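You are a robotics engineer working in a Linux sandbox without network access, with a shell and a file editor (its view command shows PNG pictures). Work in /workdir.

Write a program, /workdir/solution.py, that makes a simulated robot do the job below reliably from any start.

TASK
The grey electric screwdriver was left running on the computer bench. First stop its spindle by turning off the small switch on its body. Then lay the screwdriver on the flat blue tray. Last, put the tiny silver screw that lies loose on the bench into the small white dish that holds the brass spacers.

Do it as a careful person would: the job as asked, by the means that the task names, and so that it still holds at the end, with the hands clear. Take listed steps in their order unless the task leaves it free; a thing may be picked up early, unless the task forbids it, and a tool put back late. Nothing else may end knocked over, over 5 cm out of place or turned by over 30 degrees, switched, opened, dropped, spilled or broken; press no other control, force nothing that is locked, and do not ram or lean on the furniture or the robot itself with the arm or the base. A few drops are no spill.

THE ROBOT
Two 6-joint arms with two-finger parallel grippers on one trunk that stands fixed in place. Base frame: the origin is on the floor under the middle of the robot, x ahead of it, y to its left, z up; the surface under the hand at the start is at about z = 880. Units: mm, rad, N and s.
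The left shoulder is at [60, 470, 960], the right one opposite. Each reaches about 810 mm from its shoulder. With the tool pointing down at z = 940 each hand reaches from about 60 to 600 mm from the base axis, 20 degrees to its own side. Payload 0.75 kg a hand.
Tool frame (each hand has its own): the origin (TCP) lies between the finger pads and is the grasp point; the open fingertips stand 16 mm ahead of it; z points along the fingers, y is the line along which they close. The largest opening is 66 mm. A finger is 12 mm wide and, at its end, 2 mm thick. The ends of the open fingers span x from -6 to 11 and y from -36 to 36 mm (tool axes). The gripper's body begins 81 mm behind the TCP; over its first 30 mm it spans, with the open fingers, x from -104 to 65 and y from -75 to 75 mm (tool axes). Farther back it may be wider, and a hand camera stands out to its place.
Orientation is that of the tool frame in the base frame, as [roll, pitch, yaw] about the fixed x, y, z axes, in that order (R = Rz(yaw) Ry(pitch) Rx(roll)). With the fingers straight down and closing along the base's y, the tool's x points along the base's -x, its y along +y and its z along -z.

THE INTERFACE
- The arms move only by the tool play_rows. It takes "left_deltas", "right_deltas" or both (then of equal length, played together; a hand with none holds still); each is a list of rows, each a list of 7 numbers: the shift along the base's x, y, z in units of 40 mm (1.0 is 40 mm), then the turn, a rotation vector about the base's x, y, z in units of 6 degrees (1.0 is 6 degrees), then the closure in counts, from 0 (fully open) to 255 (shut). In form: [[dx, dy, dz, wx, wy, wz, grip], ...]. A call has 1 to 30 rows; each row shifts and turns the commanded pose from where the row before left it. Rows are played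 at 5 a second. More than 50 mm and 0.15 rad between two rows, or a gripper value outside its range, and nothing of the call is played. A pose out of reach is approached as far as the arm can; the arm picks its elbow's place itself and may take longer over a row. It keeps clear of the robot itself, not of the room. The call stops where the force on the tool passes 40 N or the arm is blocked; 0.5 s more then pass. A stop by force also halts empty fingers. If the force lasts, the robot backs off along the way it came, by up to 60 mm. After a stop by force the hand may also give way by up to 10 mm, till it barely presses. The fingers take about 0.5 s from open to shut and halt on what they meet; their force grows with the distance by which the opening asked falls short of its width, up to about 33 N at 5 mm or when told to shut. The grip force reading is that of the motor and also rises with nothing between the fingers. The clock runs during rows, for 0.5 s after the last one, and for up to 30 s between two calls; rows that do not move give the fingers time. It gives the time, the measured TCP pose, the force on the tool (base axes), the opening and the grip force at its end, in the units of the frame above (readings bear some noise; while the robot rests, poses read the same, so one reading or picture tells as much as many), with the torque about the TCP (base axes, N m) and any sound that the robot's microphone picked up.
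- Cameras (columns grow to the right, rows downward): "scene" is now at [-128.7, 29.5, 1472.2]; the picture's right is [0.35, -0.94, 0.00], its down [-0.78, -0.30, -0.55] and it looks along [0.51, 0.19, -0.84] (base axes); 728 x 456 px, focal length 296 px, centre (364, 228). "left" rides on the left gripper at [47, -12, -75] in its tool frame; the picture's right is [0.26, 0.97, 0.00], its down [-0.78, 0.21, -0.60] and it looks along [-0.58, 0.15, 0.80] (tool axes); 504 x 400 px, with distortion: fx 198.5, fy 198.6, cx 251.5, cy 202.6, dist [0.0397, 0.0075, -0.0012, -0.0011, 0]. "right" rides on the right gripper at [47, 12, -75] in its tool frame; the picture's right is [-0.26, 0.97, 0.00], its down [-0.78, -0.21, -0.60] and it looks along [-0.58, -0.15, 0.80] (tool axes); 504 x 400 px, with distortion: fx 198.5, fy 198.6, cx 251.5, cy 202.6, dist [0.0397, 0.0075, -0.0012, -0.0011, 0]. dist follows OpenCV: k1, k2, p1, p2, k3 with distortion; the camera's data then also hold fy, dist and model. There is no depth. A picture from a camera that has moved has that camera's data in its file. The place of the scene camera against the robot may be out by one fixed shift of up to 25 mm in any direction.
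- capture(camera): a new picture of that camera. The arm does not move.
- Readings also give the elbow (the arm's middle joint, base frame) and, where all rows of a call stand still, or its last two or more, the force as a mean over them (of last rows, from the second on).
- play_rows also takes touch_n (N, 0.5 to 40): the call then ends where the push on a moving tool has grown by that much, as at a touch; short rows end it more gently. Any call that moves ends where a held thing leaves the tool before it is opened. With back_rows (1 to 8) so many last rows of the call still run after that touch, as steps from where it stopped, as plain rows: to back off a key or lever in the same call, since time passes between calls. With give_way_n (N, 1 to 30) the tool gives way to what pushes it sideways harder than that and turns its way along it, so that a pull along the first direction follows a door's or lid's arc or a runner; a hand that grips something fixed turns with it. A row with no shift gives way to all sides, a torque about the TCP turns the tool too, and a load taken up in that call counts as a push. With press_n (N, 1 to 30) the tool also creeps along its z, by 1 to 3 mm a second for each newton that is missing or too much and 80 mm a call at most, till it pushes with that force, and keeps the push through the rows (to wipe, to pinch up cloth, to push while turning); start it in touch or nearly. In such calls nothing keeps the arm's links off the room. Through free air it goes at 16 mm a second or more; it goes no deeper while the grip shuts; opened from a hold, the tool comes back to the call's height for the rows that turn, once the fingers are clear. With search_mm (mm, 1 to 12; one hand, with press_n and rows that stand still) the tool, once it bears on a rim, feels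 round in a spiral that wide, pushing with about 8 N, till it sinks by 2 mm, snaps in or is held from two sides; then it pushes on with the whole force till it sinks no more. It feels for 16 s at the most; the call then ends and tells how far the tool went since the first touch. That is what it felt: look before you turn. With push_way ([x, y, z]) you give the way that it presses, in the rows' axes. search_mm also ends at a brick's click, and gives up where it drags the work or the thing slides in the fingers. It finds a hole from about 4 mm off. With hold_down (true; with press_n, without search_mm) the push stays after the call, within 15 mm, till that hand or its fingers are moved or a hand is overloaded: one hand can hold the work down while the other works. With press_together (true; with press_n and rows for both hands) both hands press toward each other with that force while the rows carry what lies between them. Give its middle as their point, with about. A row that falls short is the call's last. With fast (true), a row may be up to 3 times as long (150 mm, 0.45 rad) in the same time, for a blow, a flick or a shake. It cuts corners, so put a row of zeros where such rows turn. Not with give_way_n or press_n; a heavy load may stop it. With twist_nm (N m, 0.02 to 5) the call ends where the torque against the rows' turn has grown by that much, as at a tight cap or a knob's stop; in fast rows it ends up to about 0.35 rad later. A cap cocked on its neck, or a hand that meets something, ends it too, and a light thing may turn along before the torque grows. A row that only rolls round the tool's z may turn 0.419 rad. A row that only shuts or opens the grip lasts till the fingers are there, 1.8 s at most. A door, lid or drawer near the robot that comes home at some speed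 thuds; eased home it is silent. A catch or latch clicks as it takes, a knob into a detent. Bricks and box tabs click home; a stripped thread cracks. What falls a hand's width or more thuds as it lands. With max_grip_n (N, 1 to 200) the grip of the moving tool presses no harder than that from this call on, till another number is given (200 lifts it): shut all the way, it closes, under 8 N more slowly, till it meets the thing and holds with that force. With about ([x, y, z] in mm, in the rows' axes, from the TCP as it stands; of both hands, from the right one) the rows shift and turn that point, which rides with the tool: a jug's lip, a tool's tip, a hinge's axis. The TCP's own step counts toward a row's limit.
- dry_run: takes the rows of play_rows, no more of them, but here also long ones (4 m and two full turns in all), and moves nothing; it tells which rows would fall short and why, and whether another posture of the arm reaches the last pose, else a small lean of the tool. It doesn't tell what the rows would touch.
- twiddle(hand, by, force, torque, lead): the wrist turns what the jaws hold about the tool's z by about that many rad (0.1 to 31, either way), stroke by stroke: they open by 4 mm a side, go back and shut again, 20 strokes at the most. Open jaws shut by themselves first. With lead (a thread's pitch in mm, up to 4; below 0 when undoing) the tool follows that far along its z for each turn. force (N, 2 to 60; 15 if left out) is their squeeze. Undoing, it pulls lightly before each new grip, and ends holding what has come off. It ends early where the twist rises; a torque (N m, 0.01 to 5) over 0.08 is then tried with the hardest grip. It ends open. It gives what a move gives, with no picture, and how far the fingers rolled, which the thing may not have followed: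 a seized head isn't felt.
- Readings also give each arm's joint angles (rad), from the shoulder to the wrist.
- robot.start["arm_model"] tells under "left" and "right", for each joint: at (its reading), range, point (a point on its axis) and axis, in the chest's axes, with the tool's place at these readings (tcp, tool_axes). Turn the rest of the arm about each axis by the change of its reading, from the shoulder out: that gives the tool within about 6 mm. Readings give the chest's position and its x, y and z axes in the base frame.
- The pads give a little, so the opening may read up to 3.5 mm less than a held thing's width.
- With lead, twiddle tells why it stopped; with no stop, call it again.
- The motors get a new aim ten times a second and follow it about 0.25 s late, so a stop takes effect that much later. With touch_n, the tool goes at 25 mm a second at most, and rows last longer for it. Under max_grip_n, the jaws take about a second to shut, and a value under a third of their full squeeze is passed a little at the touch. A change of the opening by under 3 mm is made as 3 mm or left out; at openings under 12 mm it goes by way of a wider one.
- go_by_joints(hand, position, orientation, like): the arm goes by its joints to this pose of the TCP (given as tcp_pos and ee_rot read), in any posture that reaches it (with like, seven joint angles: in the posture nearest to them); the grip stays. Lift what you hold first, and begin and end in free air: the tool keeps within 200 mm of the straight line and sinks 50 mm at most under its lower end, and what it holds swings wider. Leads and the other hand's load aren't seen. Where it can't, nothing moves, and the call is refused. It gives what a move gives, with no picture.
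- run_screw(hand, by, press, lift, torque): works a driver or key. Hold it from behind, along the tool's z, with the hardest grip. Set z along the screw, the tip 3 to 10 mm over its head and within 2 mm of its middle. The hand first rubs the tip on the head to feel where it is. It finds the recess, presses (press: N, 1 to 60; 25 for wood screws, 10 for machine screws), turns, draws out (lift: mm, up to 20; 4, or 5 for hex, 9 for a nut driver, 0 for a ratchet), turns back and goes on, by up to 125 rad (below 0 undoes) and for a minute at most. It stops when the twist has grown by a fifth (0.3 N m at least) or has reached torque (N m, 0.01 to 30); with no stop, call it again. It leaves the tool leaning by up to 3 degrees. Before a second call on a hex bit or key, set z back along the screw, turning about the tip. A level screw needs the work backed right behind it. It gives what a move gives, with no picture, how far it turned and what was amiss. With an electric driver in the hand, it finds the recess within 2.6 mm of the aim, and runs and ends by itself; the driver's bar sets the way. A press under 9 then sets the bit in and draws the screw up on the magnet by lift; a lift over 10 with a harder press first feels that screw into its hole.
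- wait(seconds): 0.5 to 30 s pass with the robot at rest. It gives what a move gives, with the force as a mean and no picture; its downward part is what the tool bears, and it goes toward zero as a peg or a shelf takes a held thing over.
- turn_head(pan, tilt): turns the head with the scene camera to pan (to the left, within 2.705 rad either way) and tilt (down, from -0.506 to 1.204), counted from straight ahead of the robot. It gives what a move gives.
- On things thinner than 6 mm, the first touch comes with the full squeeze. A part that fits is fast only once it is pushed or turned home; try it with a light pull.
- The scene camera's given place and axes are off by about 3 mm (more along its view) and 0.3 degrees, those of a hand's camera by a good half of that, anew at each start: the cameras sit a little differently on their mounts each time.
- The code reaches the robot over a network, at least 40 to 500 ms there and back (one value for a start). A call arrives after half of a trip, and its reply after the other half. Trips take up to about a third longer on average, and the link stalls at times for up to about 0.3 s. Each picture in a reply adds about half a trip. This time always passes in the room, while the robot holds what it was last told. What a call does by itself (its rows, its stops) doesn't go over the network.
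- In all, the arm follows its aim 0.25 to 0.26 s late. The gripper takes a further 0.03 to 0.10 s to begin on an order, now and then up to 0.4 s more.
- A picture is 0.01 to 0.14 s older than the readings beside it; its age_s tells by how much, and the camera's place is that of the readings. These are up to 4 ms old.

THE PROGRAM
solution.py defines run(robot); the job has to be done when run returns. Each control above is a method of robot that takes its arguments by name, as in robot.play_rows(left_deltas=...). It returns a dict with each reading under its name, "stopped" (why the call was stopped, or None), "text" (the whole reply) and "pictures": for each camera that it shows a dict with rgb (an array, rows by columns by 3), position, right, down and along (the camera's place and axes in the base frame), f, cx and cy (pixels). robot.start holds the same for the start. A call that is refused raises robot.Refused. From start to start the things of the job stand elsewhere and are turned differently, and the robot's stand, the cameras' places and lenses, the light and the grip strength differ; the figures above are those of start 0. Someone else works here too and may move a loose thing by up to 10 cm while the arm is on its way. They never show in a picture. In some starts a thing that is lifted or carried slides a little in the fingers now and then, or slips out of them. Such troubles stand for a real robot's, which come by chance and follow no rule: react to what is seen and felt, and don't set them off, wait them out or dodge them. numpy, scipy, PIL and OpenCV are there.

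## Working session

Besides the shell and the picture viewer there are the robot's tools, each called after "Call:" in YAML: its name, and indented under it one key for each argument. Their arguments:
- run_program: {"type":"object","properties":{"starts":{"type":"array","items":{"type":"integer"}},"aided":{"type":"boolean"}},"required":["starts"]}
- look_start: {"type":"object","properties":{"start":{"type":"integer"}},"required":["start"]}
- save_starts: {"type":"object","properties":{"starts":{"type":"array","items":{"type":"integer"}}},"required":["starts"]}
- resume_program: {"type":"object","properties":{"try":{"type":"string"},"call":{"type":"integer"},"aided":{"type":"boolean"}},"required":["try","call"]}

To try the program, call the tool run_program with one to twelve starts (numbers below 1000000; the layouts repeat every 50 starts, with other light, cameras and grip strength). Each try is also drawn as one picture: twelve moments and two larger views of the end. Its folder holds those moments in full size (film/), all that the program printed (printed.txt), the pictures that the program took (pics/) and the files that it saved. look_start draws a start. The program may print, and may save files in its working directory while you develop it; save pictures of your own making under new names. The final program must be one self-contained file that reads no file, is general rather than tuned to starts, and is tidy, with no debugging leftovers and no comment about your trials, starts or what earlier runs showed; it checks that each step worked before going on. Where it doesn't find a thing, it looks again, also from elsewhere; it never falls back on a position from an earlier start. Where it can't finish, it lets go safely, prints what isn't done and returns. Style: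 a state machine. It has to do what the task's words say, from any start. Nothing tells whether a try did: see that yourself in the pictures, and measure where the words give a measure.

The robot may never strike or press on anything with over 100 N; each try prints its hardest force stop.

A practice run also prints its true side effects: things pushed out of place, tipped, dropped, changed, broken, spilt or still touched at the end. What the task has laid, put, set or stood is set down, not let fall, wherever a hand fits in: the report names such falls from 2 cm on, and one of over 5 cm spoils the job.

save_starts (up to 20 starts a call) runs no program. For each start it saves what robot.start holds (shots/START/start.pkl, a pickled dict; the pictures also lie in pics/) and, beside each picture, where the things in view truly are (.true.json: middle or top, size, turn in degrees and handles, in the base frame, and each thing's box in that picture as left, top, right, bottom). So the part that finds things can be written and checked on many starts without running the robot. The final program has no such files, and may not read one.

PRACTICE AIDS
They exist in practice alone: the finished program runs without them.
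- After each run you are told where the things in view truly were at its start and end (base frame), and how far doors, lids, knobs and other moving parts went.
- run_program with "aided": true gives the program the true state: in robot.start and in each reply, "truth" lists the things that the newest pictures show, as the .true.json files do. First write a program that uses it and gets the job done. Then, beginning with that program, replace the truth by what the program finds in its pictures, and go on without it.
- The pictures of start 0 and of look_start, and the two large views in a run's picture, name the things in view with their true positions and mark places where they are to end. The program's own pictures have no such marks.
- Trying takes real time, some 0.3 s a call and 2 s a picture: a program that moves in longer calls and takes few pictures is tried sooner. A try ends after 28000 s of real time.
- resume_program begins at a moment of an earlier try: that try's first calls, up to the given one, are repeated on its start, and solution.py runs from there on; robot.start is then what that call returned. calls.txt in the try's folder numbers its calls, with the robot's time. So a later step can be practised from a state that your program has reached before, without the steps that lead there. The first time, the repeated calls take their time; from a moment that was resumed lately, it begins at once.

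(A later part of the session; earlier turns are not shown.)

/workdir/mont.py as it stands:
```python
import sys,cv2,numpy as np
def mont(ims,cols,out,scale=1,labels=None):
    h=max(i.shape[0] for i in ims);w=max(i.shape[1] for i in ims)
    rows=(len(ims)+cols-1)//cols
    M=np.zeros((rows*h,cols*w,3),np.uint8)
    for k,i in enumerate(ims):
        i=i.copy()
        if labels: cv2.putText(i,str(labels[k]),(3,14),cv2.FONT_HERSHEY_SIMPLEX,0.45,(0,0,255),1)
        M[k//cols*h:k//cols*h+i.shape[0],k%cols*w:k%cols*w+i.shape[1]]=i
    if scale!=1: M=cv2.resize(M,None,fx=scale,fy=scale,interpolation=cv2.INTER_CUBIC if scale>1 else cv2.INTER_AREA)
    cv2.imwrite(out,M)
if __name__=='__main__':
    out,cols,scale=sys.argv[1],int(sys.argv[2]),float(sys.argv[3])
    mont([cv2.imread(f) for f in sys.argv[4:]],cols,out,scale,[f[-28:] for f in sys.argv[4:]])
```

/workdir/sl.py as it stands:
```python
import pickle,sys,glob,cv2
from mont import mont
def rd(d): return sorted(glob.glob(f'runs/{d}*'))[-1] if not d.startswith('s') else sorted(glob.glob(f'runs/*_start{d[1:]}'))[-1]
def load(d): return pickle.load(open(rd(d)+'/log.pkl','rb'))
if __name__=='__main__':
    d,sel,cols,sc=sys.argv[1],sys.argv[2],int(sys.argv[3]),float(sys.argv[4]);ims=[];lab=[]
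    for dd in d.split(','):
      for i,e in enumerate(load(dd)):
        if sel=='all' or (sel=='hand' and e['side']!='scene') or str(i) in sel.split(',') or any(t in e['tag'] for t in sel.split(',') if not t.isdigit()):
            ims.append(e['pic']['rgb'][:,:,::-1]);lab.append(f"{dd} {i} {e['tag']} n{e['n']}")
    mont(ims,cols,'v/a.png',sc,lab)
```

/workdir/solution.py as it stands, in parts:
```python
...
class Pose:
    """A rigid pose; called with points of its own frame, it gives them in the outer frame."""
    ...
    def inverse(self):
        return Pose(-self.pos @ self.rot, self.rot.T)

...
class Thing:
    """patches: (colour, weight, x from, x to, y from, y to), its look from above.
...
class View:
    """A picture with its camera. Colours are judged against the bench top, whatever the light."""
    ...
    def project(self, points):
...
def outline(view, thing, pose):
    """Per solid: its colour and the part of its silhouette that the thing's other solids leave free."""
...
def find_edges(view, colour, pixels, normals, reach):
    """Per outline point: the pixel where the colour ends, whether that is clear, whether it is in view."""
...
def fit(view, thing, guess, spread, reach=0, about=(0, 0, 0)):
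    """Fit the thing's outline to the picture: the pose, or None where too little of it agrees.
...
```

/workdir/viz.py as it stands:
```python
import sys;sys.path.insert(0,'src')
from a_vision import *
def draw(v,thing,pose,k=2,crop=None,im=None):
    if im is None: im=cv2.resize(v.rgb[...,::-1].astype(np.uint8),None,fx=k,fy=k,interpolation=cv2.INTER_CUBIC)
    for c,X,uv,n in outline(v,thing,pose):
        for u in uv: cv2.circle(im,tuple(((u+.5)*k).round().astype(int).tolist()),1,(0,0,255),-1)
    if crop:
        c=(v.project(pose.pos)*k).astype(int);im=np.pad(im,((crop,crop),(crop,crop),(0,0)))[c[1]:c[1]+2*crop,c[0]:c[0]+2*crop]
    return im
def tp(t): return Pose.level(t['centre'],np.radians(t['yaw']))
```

Call:
run_program:
  starts: [2,0,6]
  aided: true

```text
start 2: the program ran to its end; ended at 62 s after 66 calls; force stops 1, the hardest at 40 N; side effects: screwdriver is still touched; picture: runs/010_start2/film.png
truly, at the start (base frame, mm): electric screwdriver switch middle [432.0, 101.0, 912.0], turned to 28.0 degrees (shut -28.0, open 28.0); electric screwdriver middle [439.0, 163.0, 893.0], turned 86.0 degrees; repair tray middle [314.0, -121.0, 887.0], turned 7.0 degrees; hex screw middle [279.0, 326.0, 884.0], turned -70.0 degrees; parts dish middle [287.0, 96.0, 887.0], turned -39.0 degrees; patch cable middle [330.0, 430.0, 883.0]; laptop service hatch middle [390.0, -392.0, 912.0], turned to -0.0 degrees (shut 0.0, open 110.0); laptop base middle [398.0, -430.0, 895.0], turned -90.0 degrees; network plug middle [477.0, 370.0, 886.0], turned -90.0 degrees; brass board spacer middle [305.0, 101.0, 887.0], turned 14.0 degrees; cable lug middle [550.0, 320.0, 887.0], turned 90.0 degrees; network plug middle [477.0, 490.0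, 886.0], turned -90.0 degrees; crimping press lever middle [621.0, 180.0, 1087.0], turned to -0.0 degrees (shut 0.0, open 50.0); brass board spacer middle [307.0, 71.0, 887.0], turned 37.0 degrees; cable tester power switch middle [634.0, 387.0, 923.0], turned to -28.0 degrees (shut -28.0, open 28.0); crimping press middle [618.0, 180.0, 945.0], turned -90.0 degrees
truly, at the end (base frame, mm): electric screwdriver switch middle [413.0, 133.0, 952.0], turned to 28.0 degrees (shut -28.0, open 28.0); electric screwdriver middle [436.0, 190.0, 930.0], turned 71.0 degrees; repair tray middle [314.0, -121.0, 887.0], turned 7.0 degrees; hex screw middle [279.0, 326.0, 884.0], turned -70.0 degrees; parts dish middle [287.0, 96.0, 887.0], turned -39.0 degrees; brass board spacer middle [305.0, 101.0, 887.0], turned 14.0 degrees; brass board spacer middle [274.0, 90.0, 887.0], turned -9.0 degrees; brass board spacer middle [269.0, 119.0, 887.0], turned -32.0 degrees; cable lug middle [550.0, 320.0, 887.0], turned 90.0 degrees; network plug middle [477.0, 370.0, 886.0], turned -90.0 degrees; crimping press middle [618.0, 180.0, 945.0], turned -90.0 degrees; crimping press lever middle [621.0, 180.0, 1087.0], turned to -0.0 degrees (shut 0.0, open 50.0); patch cable middle [330.0, 430.0, 883.0]; cable tester power switch middle [634.0, 387.0, 923.0], turned to -28.0 degrees (shut -28.0, open 28.0); network plug middle [477.0, 490.0, 886.0], turned -90.0 degrees; air duster middle [668.0, -155.0, 964.0], turned -90.0 degrees
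truly, parts that move: electric screwdriver switch turns from -28 (shut) to 28 (open) degrees: 28 at the start, 28 to 28 on the way, 28 at the end; laptop service hatch turns from 0 (shut) to 110 (open) degrees: -0 at the start, -0 to -0 on the way, -0 at the end; crimping press lever turns from 0 (shut) to 50 (open) degrees: -0 at the start, -0 to -0 on the way, -0 at the end; cable tester power switch turns from -28 (shut) to 28 (open) degrees: -28 at the start, -28 to -28 on the way, -28 at the end
STATE survey 0.0
STATE take_driver 3.5
pick left 7.703719777548943e-32 (-0.0, array([ 0.3, -0. ])) 0.0
fit [-1.4  0.6  1.1] 1.5377178093774326 (145, 162, 195)
fit [0.5 0.  0.1] 1.1740981743119674 (156, 188, 236)
grip 25.6 [-20.8  -0.8   7.4] [15.  11.8  0. ]
STATE switch_off 27.9
held [-0.4 -0.3  1. ] [ 0.  -0.5  0. ] (148, 236, 310)
present 0.22374704925504693 [425.  180.  925.8] 65.0
held [ 0.5 -0.6  0.3] [ 0.1  1.3 -0. ] (207, 245, 317)
lean 0.41801655 [1.0, 0.58198345]
air fit (114, 129, 158) [ -8.8 -19.8  -0.8] [0.5 1.7 3.4]
air fit (117, 135, 146) [0.2 4.2 3. ] [-0.2 -0.3  0.8]
air fit (122, 143, 155) [ 0.5 -1.3  0.7] [ 0.1 -0.4  0. ]
[-67.3  -4.9  30.1] [ 4.9 -1.6  5.4] 25.6
[-67.8  -7.8  29.8] [-0.2  1.2  3.6] 25.6
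[-68.4  -9.8  29.5] [-14.2   6.5   0.1] 25.6
[-68.4  -9.7  29. ] [-21.3  10.4  -2.2] 25.6
[-68.1  -9.7  29.2] [-20.7  10.9  -1.6] 25.6
[-68.5  -9.8  29.1] [-20.7  12.4  -2.2] 25.6
[-68.1  -9.8  29.5] [-21.9  14.2  -1.7] 25.6
[-68.2  -9.8  29.1] [-22.3  15.3  -1.8] 25.6
[-68.5 -10.1  29. ] [-22.   16.1  -2.6] 25.6
[-68.3 -10.1  29.3] [-21.6  17.3  -1.8] 25.6
[-68.3  -9.8  29.5] [-22.4  19.3  -2.1] 25.6
[-68.1 -10.2  29.5] [-23.4  21.3  -2.7] 25.6
[-68.3 -10.6  29.6] [-25.   22.1  -2.2] 25.6
[-68.  -10.5  29.8] [-24.4  22.3  -1.8] 25.6
[-68.  -10.6  30.1] [-24.7  23.8  -2.2] 25.6
[-68.1 -11.1  30.6] [-25.7  25.1  -1.5] 25.6
[-67.8 -11.   30.5] [-24.6  26.2  -0.5] 25.6
[-67.8 -10.6  30.3] [-24.8  28.6  -1.6] 25.6
[-67.7 -10.6  30.5] [-26.3  28.3  -2.1] 25.6
[-67.7 -10.8  30.5] [-25.8  29.9  -0.8] 25.6
   stopped stopped in row 1 (right hand): the force on the tool passed its limit at 40 N (the readings are from after the stop); the commanded pose is now the measured one call 66
the right arm stopped: stopped in row 1 (right hand): the force on the tool passed its limit at 40 N (the readings are from after the stop); the commanded pose is now the measured one
STATE recover 62.3
calls 66 pics 10 clock 62.3

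start 0: the program ran to its end; ended at 88 s after 70 calls; force stops 0; side effects: spacer dish was pushed out of place; picture: runs/010_start0/film.png
truly, at the start (base frame, mm): electric screwdriver middle [394.0, 202.0, 893.0], turned -91.0 degrees; repair tray middle [390.0, -27.0, 887.0], turned 8.0 degrees; hex screw middle [237.0, 354.0, 884.0], turned 92.0 degrees; parts dish middle [320.0, 200.0, 887.0], turned 80.0 degrees; brass board spacer middle [331.0, 229.0, 887.0], turned 156.0 degrees; patch cable middle [330.0, 480.0, 883.0]; brass board spacer middle [307.0, 213.0, 887.0], turned 133.0 degrees; laptop service hatch middle [390.0, -342.0, 912.0], turned to -0.0 degrees (shut 0.0, open 110.0); laptop base middle [398.0, -380.0, 895.0], turned -90.0 degrees; brass board spacer middle [332.0, 191.0, 887.0], turned 110.0 degrees; brass board spacer middle [309.0, 173.0, 887.0], turned 87.0 degrees; network plug middle [477.0, 420.0, 886.0], turned -90.0 degrees; cable lug middle [550.0, 370.0, 887.0], turned 90.0 degrees; network plug middle [477.0, 540.0, 886.0], turned -90.0 degrees; crimping press lever middle [621.0, 230.0, 1087.0], turned to -0.0 degrees (shut 0.0, open 50.0); audio lead middle [318.0, -764.0, 883.0]
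truly, at the end (base frame, mm): electric screwdriver switch middle [438.0, -16.0, 916.0], turned to -28.0 degrees (shut -28.0, open 28.0); electric screwdriver middle [376.0, -10.0, 897.0], turned 172.0 degrees; repair tray middle [390.0, -23.0, 887.0], turned 8.0 degrees; parts dish middle [384.0, 189.0, 887.0], turned 85.0 degrees; laptop service hatch middle [390.0, -342.0, 912.0], turned to -0.0 degrees (shut 0.0, open 110.0); patch cable middle [330.0, 480.0, 883.0]; laptop base middle [398.0, -380.0, 895.0], turned -90.0 degrees; network plug middle [477.0, 420.0, 886.0], turned -90.0 degrees; network plug middle [477.0, 540.0, 886.0], turned -90.0 degrees; cable lug middle [550.0, 370.0, 887.0], turned 90.0 degrees; crimping press lever middle [621.0, 230.0, 1087.0], turned to -0.0 degrees (shut 0.0, open 50.0); hard disk middle [300.0, 780.0, 965.0], turned -90.0 degrees; hard disk middle [375.0, 780.0, 965.0], turned -90.0 degrees; audio lead middle [318.0, -764.0, 883.0]; disk rack middle [338.0, 780.0, 911.0], turned -90.0 degrees
truly, parts that move: laptop service hatch turns from 0 (shut) to 110 (open) degrees: -0 at the start, -0 to -0 on the way, -0 at the end; crimping press lever turns from 0 (shut) to 50 (open) degrees: -0 at the start, -0 to -0 on the way, -0 at the end; cable tester power switch turns from -28 (shut) to 28 (open) degrees: -28 at the start, -28 to -28 on the way, -28 at the end; electric screwdriver switch turns from -28 (shut) to 28 (open) degrees: 28 at the start, -28 to 28 on the way, -28 at the end
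STATE survey 0.0
STATE take_driver 3.4
pick left 7.703719777548943e-32 (-0.0, array([ 0.3, -0. ])) 0.0
fit [0.2 2.5 2.3] 3.505234698485665 (142, 155, 202)
fit [0.  0.6 1.6] 3.0530823311190836 (160, 172, 245)
grip 25.5 [-18.9   0.8   7.4] [  4.9 -16.3   0. ]
STATE switch_off 26.5
held [-1.4 -0.5  0.8] [ 0.  -0.3  0.1] (206, 239, 321)
present 0.21013392338623407 [410. 195. 922.] 59.99999999999999
held [-0.2  1.6 -0.6] [0.  1.3 0.2] (203, 237, 328)
lean 0.4364409 [0.8829302, 0.4464893]
air fit (107, 127, 138) [ 7.4 -5.5 -3.6] [ 3.3 -0.4  0.7]
air fit (115, 140, 152) [-0.3  2.3  0.7] [-0.  -0.4  0.6]
air fit (123, 137, 158) [-0.   0.   0.8] [0.4 0.6 0.1]
[-67.3  -4.7  30. ] [-19.1   3.7   0.6] 25.5
[-67.1  -8.7  30.9] [-17.1   3.6   0.9] 25.5
[-66.9 -10.7  31.7] [-2.1  2.8  3.3] 25.5
[-66.7 -10.9  31.7] [2.1 2.8 3.6] 25.3
[-66.9 -10.9  31.2] [7.9 2.  4.3] 25.3
[-67.5 -11.3  29.7] [7.  3.3 3.7] 25.3
[-67.6 -11.1  29. ] [6.4 4.6 3.9] 25.3
[-68.6 -18.1  29.7] [-0.2  5.   3.8] 25.5
   heard click call 52
[-68.4 -19.   29.6] [-6.4  6.1  2.6] 25.5
held [-0.5  0.3  2.1] [ 0.  -3.5  1. ] (172, 220, 324)
lean -0.47309607 [0.43542248, 0.90851855]
STATE lay_driver 62.3
held [-0.2 -0.  -0.2] [ 0.  -0.4 -0. ] (204, 235, 322)
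lay 1.371692149897507 [374.3  -9.4 897. ] 172.72054578972939 8.595471903882647
held [ 1.8 -0.5 -1.8] [-0.  10.2 -1. ] (219, 235, 338)
tray [-4.5 -4.9  0.8] (109, 119, 400)
before [389.2 -16.7 927.4]
touch [390.2 -18.5 905.5]
open [389.8 -19.7 906.2]
STATE survey 78.5
calls 70 pics 15 clock 88.0

start 6: the program ran to its end; ended at 99 s after 88 calls; force stops 0; side effects: none; picture: runs/010_start6/film.png
truly, at the start (base frame, mm): electric screwdriver middle [424.0, 99.0, 893.0], turned 91.0 degrees; repair tray middle [401.0, -178.0, 887.0], turned -178.0 degrees; hex screw middle [217.0, 167.0, 884.0], turned 94.0 degrees; parts dish middle [330.0, 126.0, 887.0], turned 77.0 degrees; brass board spacer middle [317.0, 139.0, 887.0], turned 130.0 degrees; brass board spacer middle [317.0, 99.0, 887.0], turned 84.0 degrees; brass board spacer middle [341.0, 117.0, 887.0], turned 107.0 degrees; brass board spacer middle [343.0, 155.0, 887.0], turned 153.0 degrees; crimping press lever middle [621.0, 130.0, 1087.0], turned to -0.0 degrees (shut 0.0, open 50.0); patch cable middle [330.0, 380.0, 883.0]; network plug middle [477.0, 320.0, 886.0], turned -90.0 degrees; cable lug middle [550.0, 270.0, 887.0], turned 90.0 degrees; air duster switch middle [664.0, -155.0, 1055.0], turned to -28.0 degrees (shut -28.0, open 28.0); air duster middle [668.0, -205.0, 964.0], turned -90.0 degrees; crimping press middle [618.0, 130.0, 945.0], turned -90.0 degrees; laptop service hatch middle [390.0, -442.0, 912.0], turned to -0.0 degrees (shut 0.0, open 110.0)
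truly, at the end (base frame, mm): electric screwdriver switch middle [284.0, -36.0, 912.0], turned to -28.0 degrees (shut -28.0, open 28.0); electric screwdriver middle [346.0, -28.0, 893.0], turned 4.0 degrees; repair tray middle [401.0, -178.0, 887.0], turned -178.0 degrees; parts dish middle [330.0, 126.0, 887.0], turned 77.0 degrees; brass board spacer middle [317.0, 99.0, 887.0], turned 84.0 degrees; brass board spacer middle [341.0, 117.0, 887.0], turned 107.0 degrees; brass board spacer middle [317.0, 139.0, 887.0], turned 130.0 degrees; brass board spacer middle [343.0, 155.0, 887.0], turned 153.0 degrees; patch cable middle [330.0, 380.0, 883.0]; hard disk middle [300.0, 680.0, 965.0], turned -90.0 degrees; network plug middle [477.0, 440.0, 886.0], turned -90.0 degrees; hard disk middle [375.0, 680.0, 965.0], turned -90.0 degrees; network plug middle [477.0, 320.0, 886.0], turned -90.0 degrees; cable lug middle [550.0, 270.0, 887.0], turned 90.0 degrees; disk rack middle [338.0, 680.0, 911.0], turned -90.0 degrees; crimping press middle [618.0, 130.0, 945.0], turned -90.0 degrees
truly, parts that move: crimping press lever turns from 0 (shut) to 50 (open) degrees: -0 at the start, -0 to -0 on the way, -0 at the end; air duster switch turns from -28 (shut) to 28 (open) degrees: -28 at the start, -28 to -28 on the way, -28 at the end; laptop service hatch turns from 0 (shut) to 110 (open) degrees: -0 at the start, -0 to -0 on the way, -0 at the end; disk copier power switch turns from -28 (shut) to 28 (open) degrees: -28 at the start, -28 to -28 on the way, -28 at the end; cable tester power switch turns from -28 (shut) to 28 (open) degrees: -28 at the start, -28 to -28 on the way, -28 at the end; electric screwdriver switch turns from -28 (shut) to 28 (open)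 degrees: 28 at the start, -28 to 28 on the way, -28 at the end
STATE survey 0.0
STATE take_driver 6.2
pick left 7.703719777548943e-32 (-0.0, array([ 0.3, -0. ])) 0.0
fit [ 0.9  3.9 -0.7] 3.9695801762285545 (143, 155, 192)
fit [ 0.8  2.3 -0.5] 3.779096597910847 (166, 198, 231)
grip 25.7 [-20.   -0.4   8.3] [  3.7 -20.8   0. ]
STATE switch_off 34.3
held [ 1.7  2.4 -2.2] [ 0.   0.9 -0.8] (150, 230, 291)
present 0.9469221067510363 [440.  180.  928.2] 59.99999999999999
held [ 0.6 -0.2  0.3] [0.1 1.7 0.5] (194, 228, 300)
lean 0.5025788 [0.98350084, 0.48092204]
air fit (99, 123, 136) [11.6 -1.  -1.6] [ 3.6 -3.5 -2.9]
air fit (117, 133, 146) [-0.3 -0.4  0.3] [ 1.  -0.3  0.1]
air fit (117, 135, 157) [-0.5 -0.7  0.6] [ 0.1 -0.2  0. ]
[-67.4  -4.2  28.3] [5.6 2.1 4.7] 25.7
[-67.6  -8.5  27.9] [6.9 1.1 3.3] 25.7
[-68.1  -9.6  27.2] [2.  1.7 0.6] 25.7
[-68.4  -9.9  26.7] [-8.8  3.8 -1.6] 25.7
[-68.8 -10.4  26. ] [-6.1  5.5 -2.2] 25.7
[-68.9 -10.5  26.1] [-15.4   5.   -2.8] 25.7
[-68.8 -10.5  27.1] [-21.    9.1  -4.5] 25.7
[-68.8 -11.5  28.7] [-21.8   8.4  -4.4] 25.7
   heard click call 61
[-69.3 -22.6  35. ] [-16.3   7.   -2.4] 25.7
held [-0.   0.3 -0.6] [0.1 0.2 0.6] (136, 203, 300)
lean -0.21257794 [0.6764985, 0.8890764]
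STATE lay_driver 67.9
held [-0.7 -0.3  0.7] [ 0.1  0.  -0. ] (187, 232, 302)
STATE pass_driver 67.9
pass 1.4163019936927435 [312.  24. 893.] 9.999999999999998
before [290.4  18.3 937.3]
touch [291.5  15.4 911.5]
open [291.1  15.6 910.5]
STATE survey 80.0
STATE take_driver 86.3
pick right 0.3003954754669463 (-0.0, array([-0.2, -0. ])) 0.0
the screwdriver has moved
STATE recover 98.7
calls 88 pics 17 clock 98.7
```

```bash
cd /workdir; python3 - <<'E'
from sl import *
ims=[]
for d,idx in (('s2',[8,9]),('s0',[9]),('s6',[9])):
    L=load(d)
    for i in idx: ims.append(cv2.resize(L[i]['pic']['rgb'][:250,110:390,::-1],None,fx=2.6,fy=2.6,interpolation=cv2.INTER_CUBIC))
import numpy as np
ims=[(255*(i/255.)**0.6).astype(np.uint8) for i in ims]
mont(ims,2,'v/a.png')
E
sed -n 50,62p runs/010_start0/calls.txt | cut -c1-200
```

```text
50 53.3 s play_rows
51 54.2 s play_rows
52 55.0 s play_rows
53 56.7 s play_rows
54 56.8 s capture
55 58.4 s play_rows
56 62.3 s play_rows
57 62.4 s capture
58 62.7 s capture
59 69.7 s play_rows
60 71.8 s play_rows
61 71.9 s capture
62 73.1 s play_rows
```

View /workdir/v/a.png

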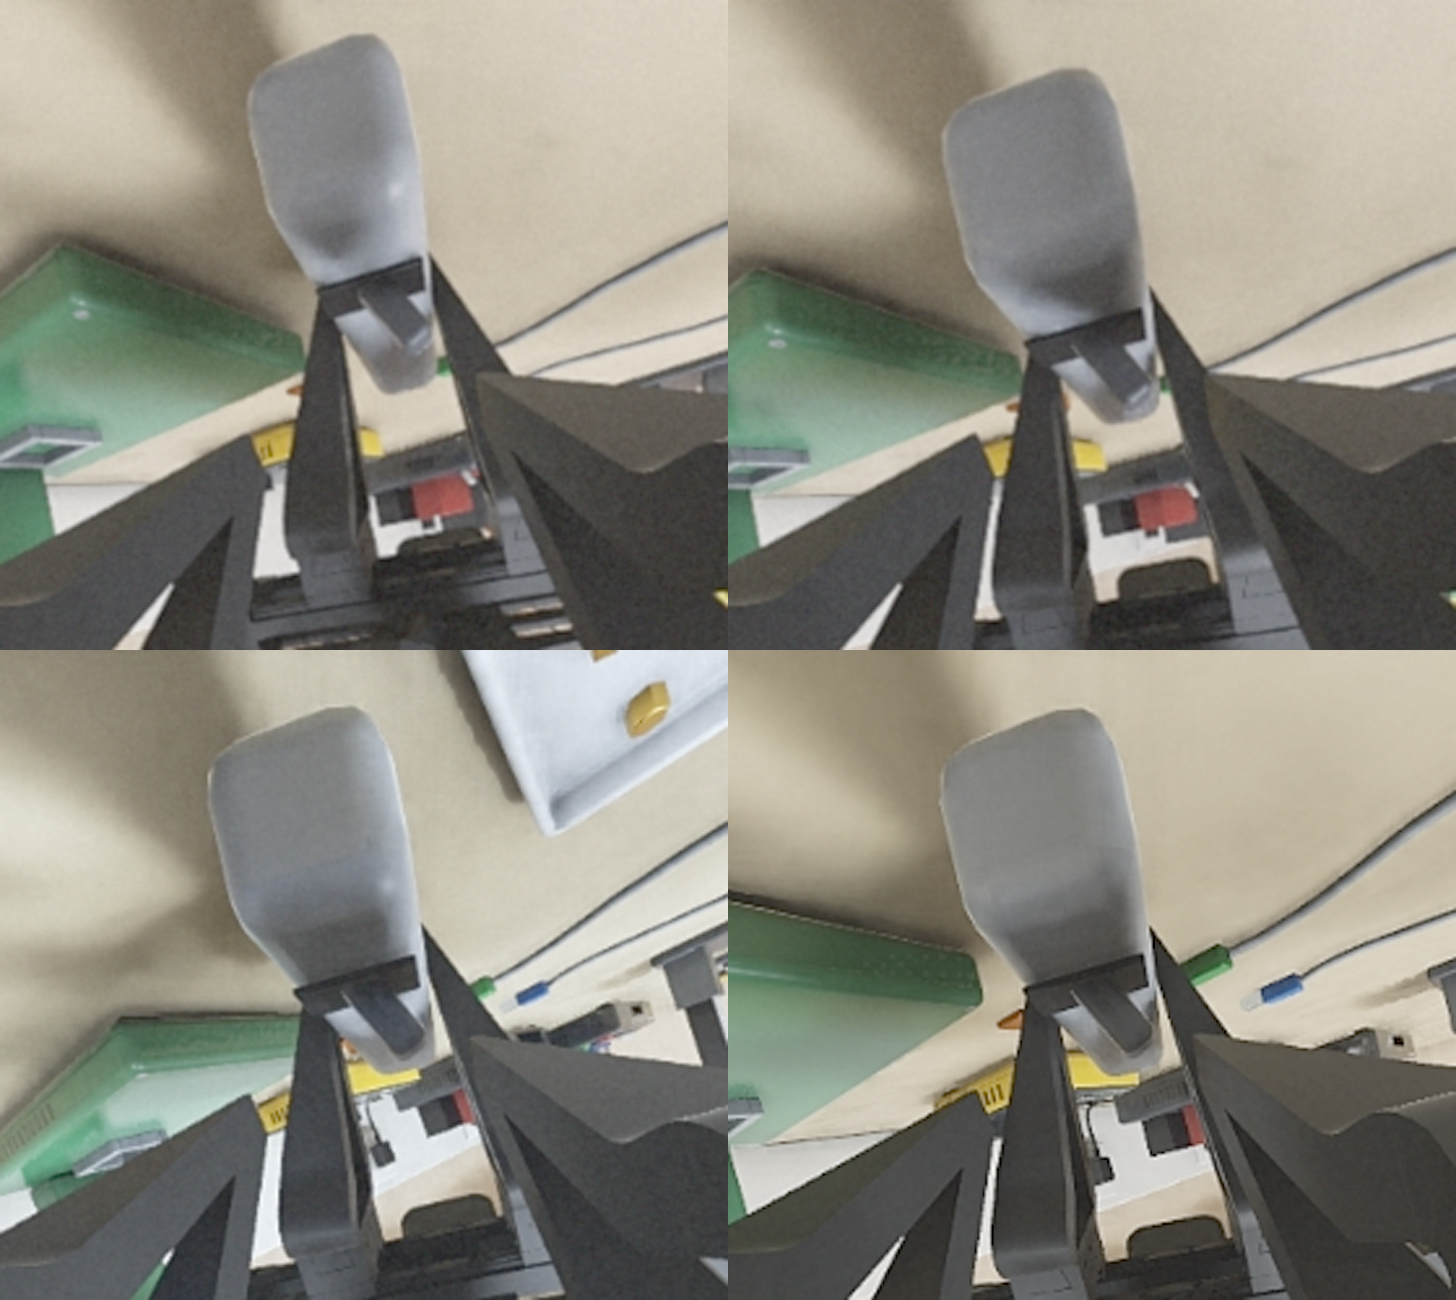

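View /workdir/runs/010_start2/film.png

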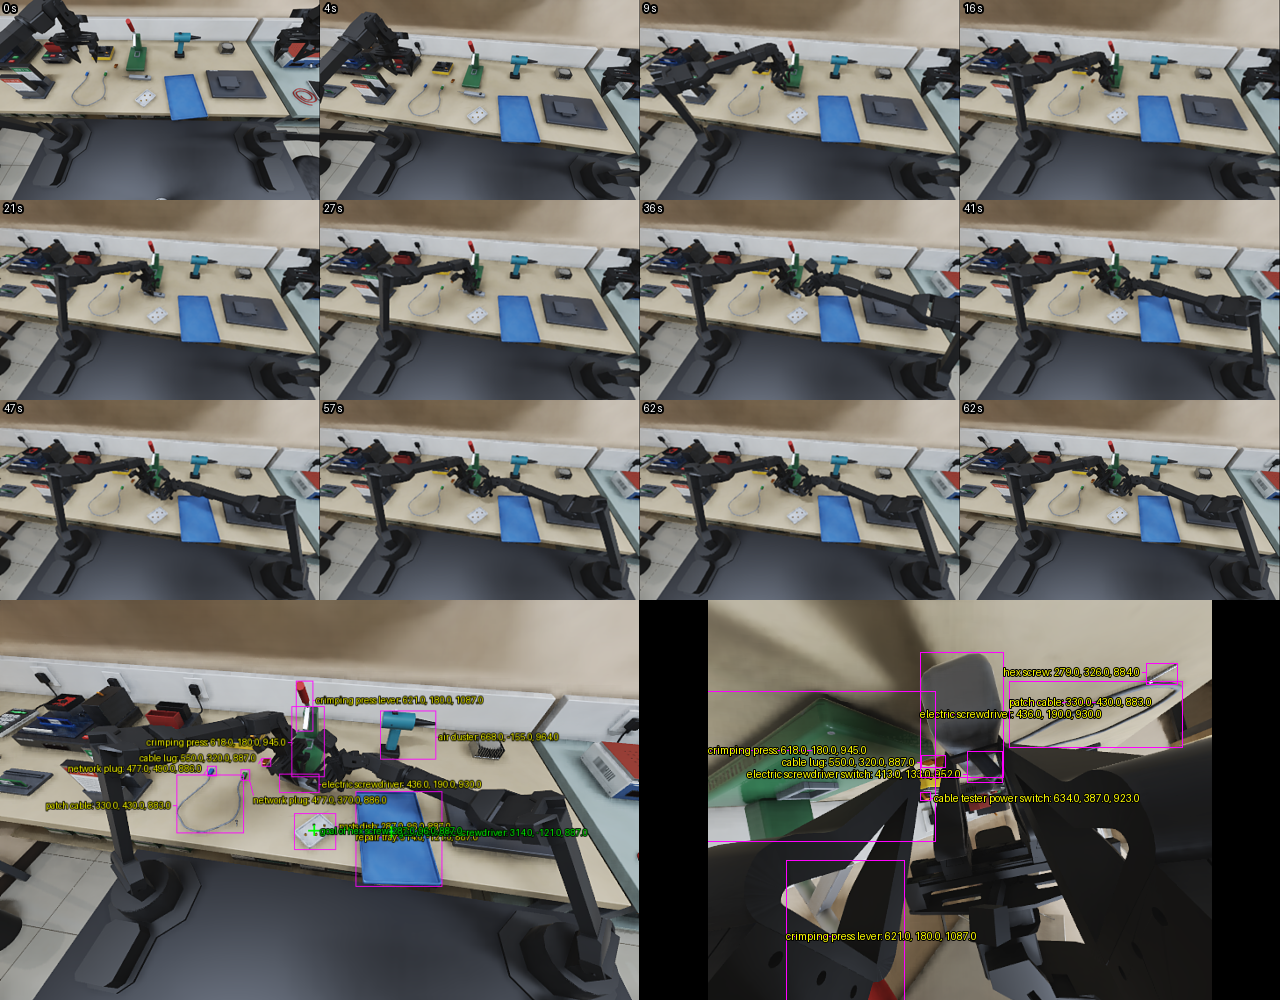

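```bash
cd /workdir; python3 - <<'E'
from sl import *
import numpy as np,pickle
for d in ('s0','s6'):
  for i,e in enumerate(load(d)):
    T={t['name']:t for t in e['truth']};t=T.get('electric screwdriver');di=T.get('parts dish')
    if t and 'held' in e['tag'] or 'lay' in e['tag']: print(d,i,e['tag'],e['read']['left_tcp_pos'],t and (t['centre'],t['yaw'],t['tilt'],t['foot_top_z']),di and di['centre'])
from viz import *
from b_import import *
E
python3 - <<'E'
import sys;sys.path.insert(0,'/workdir')
from solution import *
from mont import mont
import pickle
ims=[]
for side in ('left','right'):
  for s in range(8):
    st=pickle.load(open(f'/workdir/shots/{s}/start.pkl','rb'));v=View(st['pictures'][side])
    hp=Pose(st[side+'_tcp_pos'],Rotation.from_euler('xyz',st[side+'_ee_rot']).as_matrix())
    for sg in (-1,1):
        P=v.project(hp([[6,33*sg,16],[-6,33*sg,16],[6,35*sg,16],[11,33*sg,0],[-6,33*sg,0]]));c=P[0].round().astype(int)
        im=cv2.resize((255*(v.rgb[c[1]-18:c[1]+28,c[0]-23:c[0]+23,::-1]/255)**.6).astype(np.uint8),None,fx=4,fy=4,interpolation=cv2.INTER_CUBIC)
        for u in P: cv2.circle(im,tuple(((u-c+[23.5,18.5])*4).round().astype(int).tolist()),2,(0,0,255),-1)
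        ims.append(im)
mont(ims,8,'/workdir/v/a.png')
E
```

```text
s0 5 look/look_at_held [392.4, 213.1, 927.8] ([395.0, 202.0, 925.0], -90.0, 3, [909.0, 942.0]) [320.0, 200.0, 887.0]
s0 6 look/look_at_held [400.4, 180.9, 928.2] ([409.0, 200.0, 924.0], 60.0, 9, [903.0, 944.0]) [320.0, 200.0, 887.0]
s0 10 look/look_at_held [399.4, 179.8, 927.0] ([408.0, 198.0, 924.0], 61.0, 10, [898.0, 950.0]) [320.0, 200.0, 887.0]
s0 11 look/look_at_held [399.3, 180.4, 926.9] ([408.0, 199.0, 924.0], 61.0, 10, [898.0, 951.0]) [320.0, 200.0, 887.0]
s0 12 lay_driver/run [399.3, 180.4, 926.9] ([408.0, 199.0, 924.0], 61.0, 10, [898.0, 951.0]) [320.0, 200.0, 887.0]
s0 13 look/look_at_held [392.3, -8.3, 927.5] ([380.0, -3.0, 920.0], 174.0, 9, [894.0, 945.0]) [384.0, 189.0, 887.0]
s6 5 look/look_at_held [420.7, 71.7, 937.1] ([421.0, 99.0, 926.0], 91.0, 2, [912.0, 939.0]) [330.0, 126.0, 887.0]
s6 6 look/look_at_held [431.3, 159.1, 938.5] ([444.0, 184.0, 927.0], 59.0, 3, [912.0, 942.0]) [330.0, 126.0, 887.0]
s6 10 look/look_at_held [430.0, 160.4, 943.2] ([443.0, 185.0, 932.0], 60.0, 2, [917.0, 946.0]) [330.0, 126.0, 887.0]
s6 11 look/look_at_held [430.2, 160.9, 944.0] ([443.0, 185.0, 933.0], 60.0, 2, [918.0, 947.0]) [330.0, 126.0, 887.0]
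s6 12 lay_driver/run [430.2, 160.9, 944.0] ([443.0, 186.0, 933.0], 60.0, 2, [918.0, 947.0]) [330.0, 126.0, 887.0]Traceback (most recent call last):
  File "<stdin>", line 8, in <module>
ModuleNotFoundError: No module named 'b_import'
```

View /workdir/v/a.png

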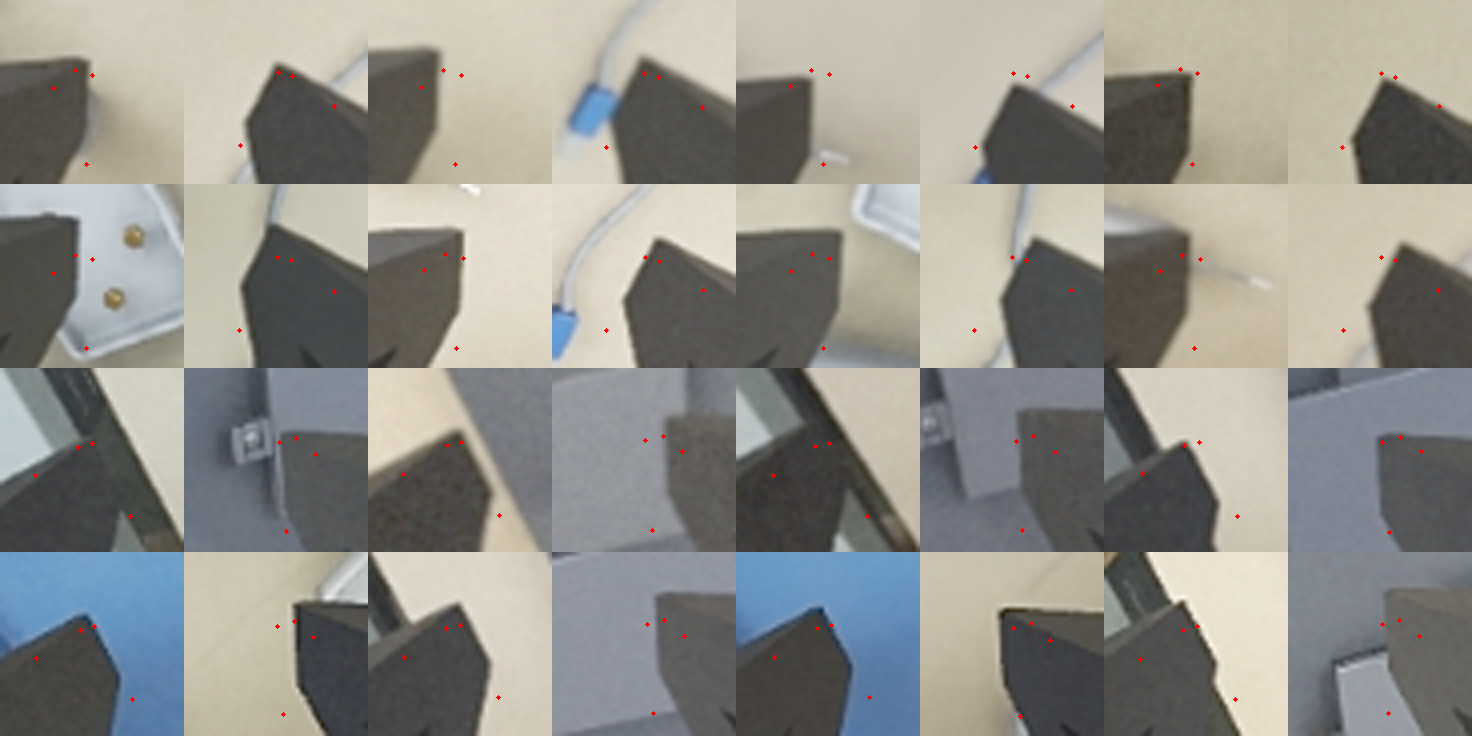

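```bash
cd /workdir; cat > t_tips.py <<'E'
import sys;sys.path.insert(0,'/workdir')
from solution import *
from mont import mont
from viz import draw
import pickle
from scipy.optimize import minimize
np.set_printoptions(precision=2)
def wedge(p,sg,half=33):
    xa,xb,yi,t,xa2,xb2,yi2,t2=p
    return np.array([[x,sg*(half+y),16] for x in(xa,xb) for y in(yi,yi+t)]+[[x,sg*(half+y),-8] for x in(xa2,xb2) for y in(yi2,yi2+t2)])
def thing(p): return Thing('tips',0,[],[('dark',wedge(p,1)),('dark',wedge(p,-1))],0)
D=[]
for side in ('left','right'):
  for s in range(40):
    st=pickle.load(open(f'/workdir/shots/{s}/start.pkl','rb'));v=View(st['pictures'][side])
    D.append([v,Pose(st[side+'_tcp_pos'],Rotation.from_euler('xyz',st[side+'_ee_rot']).as_matrix()),None,side,s])
p=np.array([-2,7,0,2,-6,12,0,10.])
def cost(p,use):
    c=[]
    for v,hp,q,*_ in use:
        for col,X,uv,n in outline(v,thing(p),q):
            e,cl,iv=find_edges(v,col,uv,n,4);m=X[:,2]>-6
            c+=list(np.where(cl,np.minimum(((e-uv)**2).sum(1),4),4)[m])
    return np.mean(c)
for it in range(3):
    for d in D: d[2]=fit(d[0],thing(p),d[1],(3,3,3,1e-3,1e-3,1e-3),12);d[5:]=[fit.info]
    ok=[d for d in D if d[2]];E=np.array([d[1].inverse()(d[2].pos) for d in ok]);print(len(ok),E.mean(0),E.std(0))
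    m=E.mean(0)
    for d in ok: d[2]=d[2]@Pose(-m)
    p[[0,1,4,5]]+=m[0]
    use=[d for d in ok if d[3]=='left'][:14]
    r=minimize(cost,p,args=(use,),method='Powell',options=dict(maxfev=350,xtol=.05));p=r.x;print(p,r.fun)
for d in D: d[2]=fit(d[0],thing(p),d[1],(3,3,3,1e-3,1e-3,1e-3),12);d[5:]=[fit.info]
for side in('left','right'):
    ok=[d for d in D if d[2] and d[3]==side];E=np.array([d[1].inverse()(d[2].pos) for d in ok]);print(side,len(ok),E.mean(0),E.std(0),abs(E).max(0),[d[5][0] for d in ok])
mont([draw(d[0],thing(p),d[2] or d[1],2)[240:520,260:760] for d in D[:6]+D[40:49]],3,'v/a.png')
E
time python3 t_tips.py
```

```text
78 [ 1.35 -0.13  0.21] [1.47 1.31 1.35]
[-1.59  8.08  0.21  2.23 -5.68 13.81  0.37  9.53] 0.20232594854983088
80 [-0.02 -0.12  0.05] [1.48 1.28 1.54]
[-1.34  8.09  0.19  2.33 -6.25 13.78  0.5   9.51] 0.1716800443869678
80 [-0.01 -0.11 -0.04] [1.48 1.28 1.56]
[-1.52  8.08  0.21  2.38 -6.27 13.74  0.59  9.43] 0.1621078975621607
left 40 [ 0.08 -0.36  0.13] [1.58 1.18 1.63] [3.67 2.85 4.16] [67, 71, 70, 70, 68, 70, 69, 73, 69, 68, 67, 70, 69, 67, 68, 69, 63, 68, 70, 69, 69, 69, 70, 70, 68, 69, 70, 73, 69, 70, 64, 73, 66, 65, 70, 73, 66, 73, 69, 67]
right 40 [-0.09  0.13 -0.17] [1.37 1.32 1.49] [2.66 3.14 3.7 ] [60, 65, 60, 60, 68, 61, 63, 51, 56, 56, 60, 59, 68, 64, 59, 67, 59, 64, 60, 66, 63, 53, 62, 54, 65, 55, 65, 52, 60, 50, 58, 66, 56, 59, 70, 62, 61, 60, 55, 62]
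real	0m17.120s
user	0m16.091s
sys	0m1.042s
```

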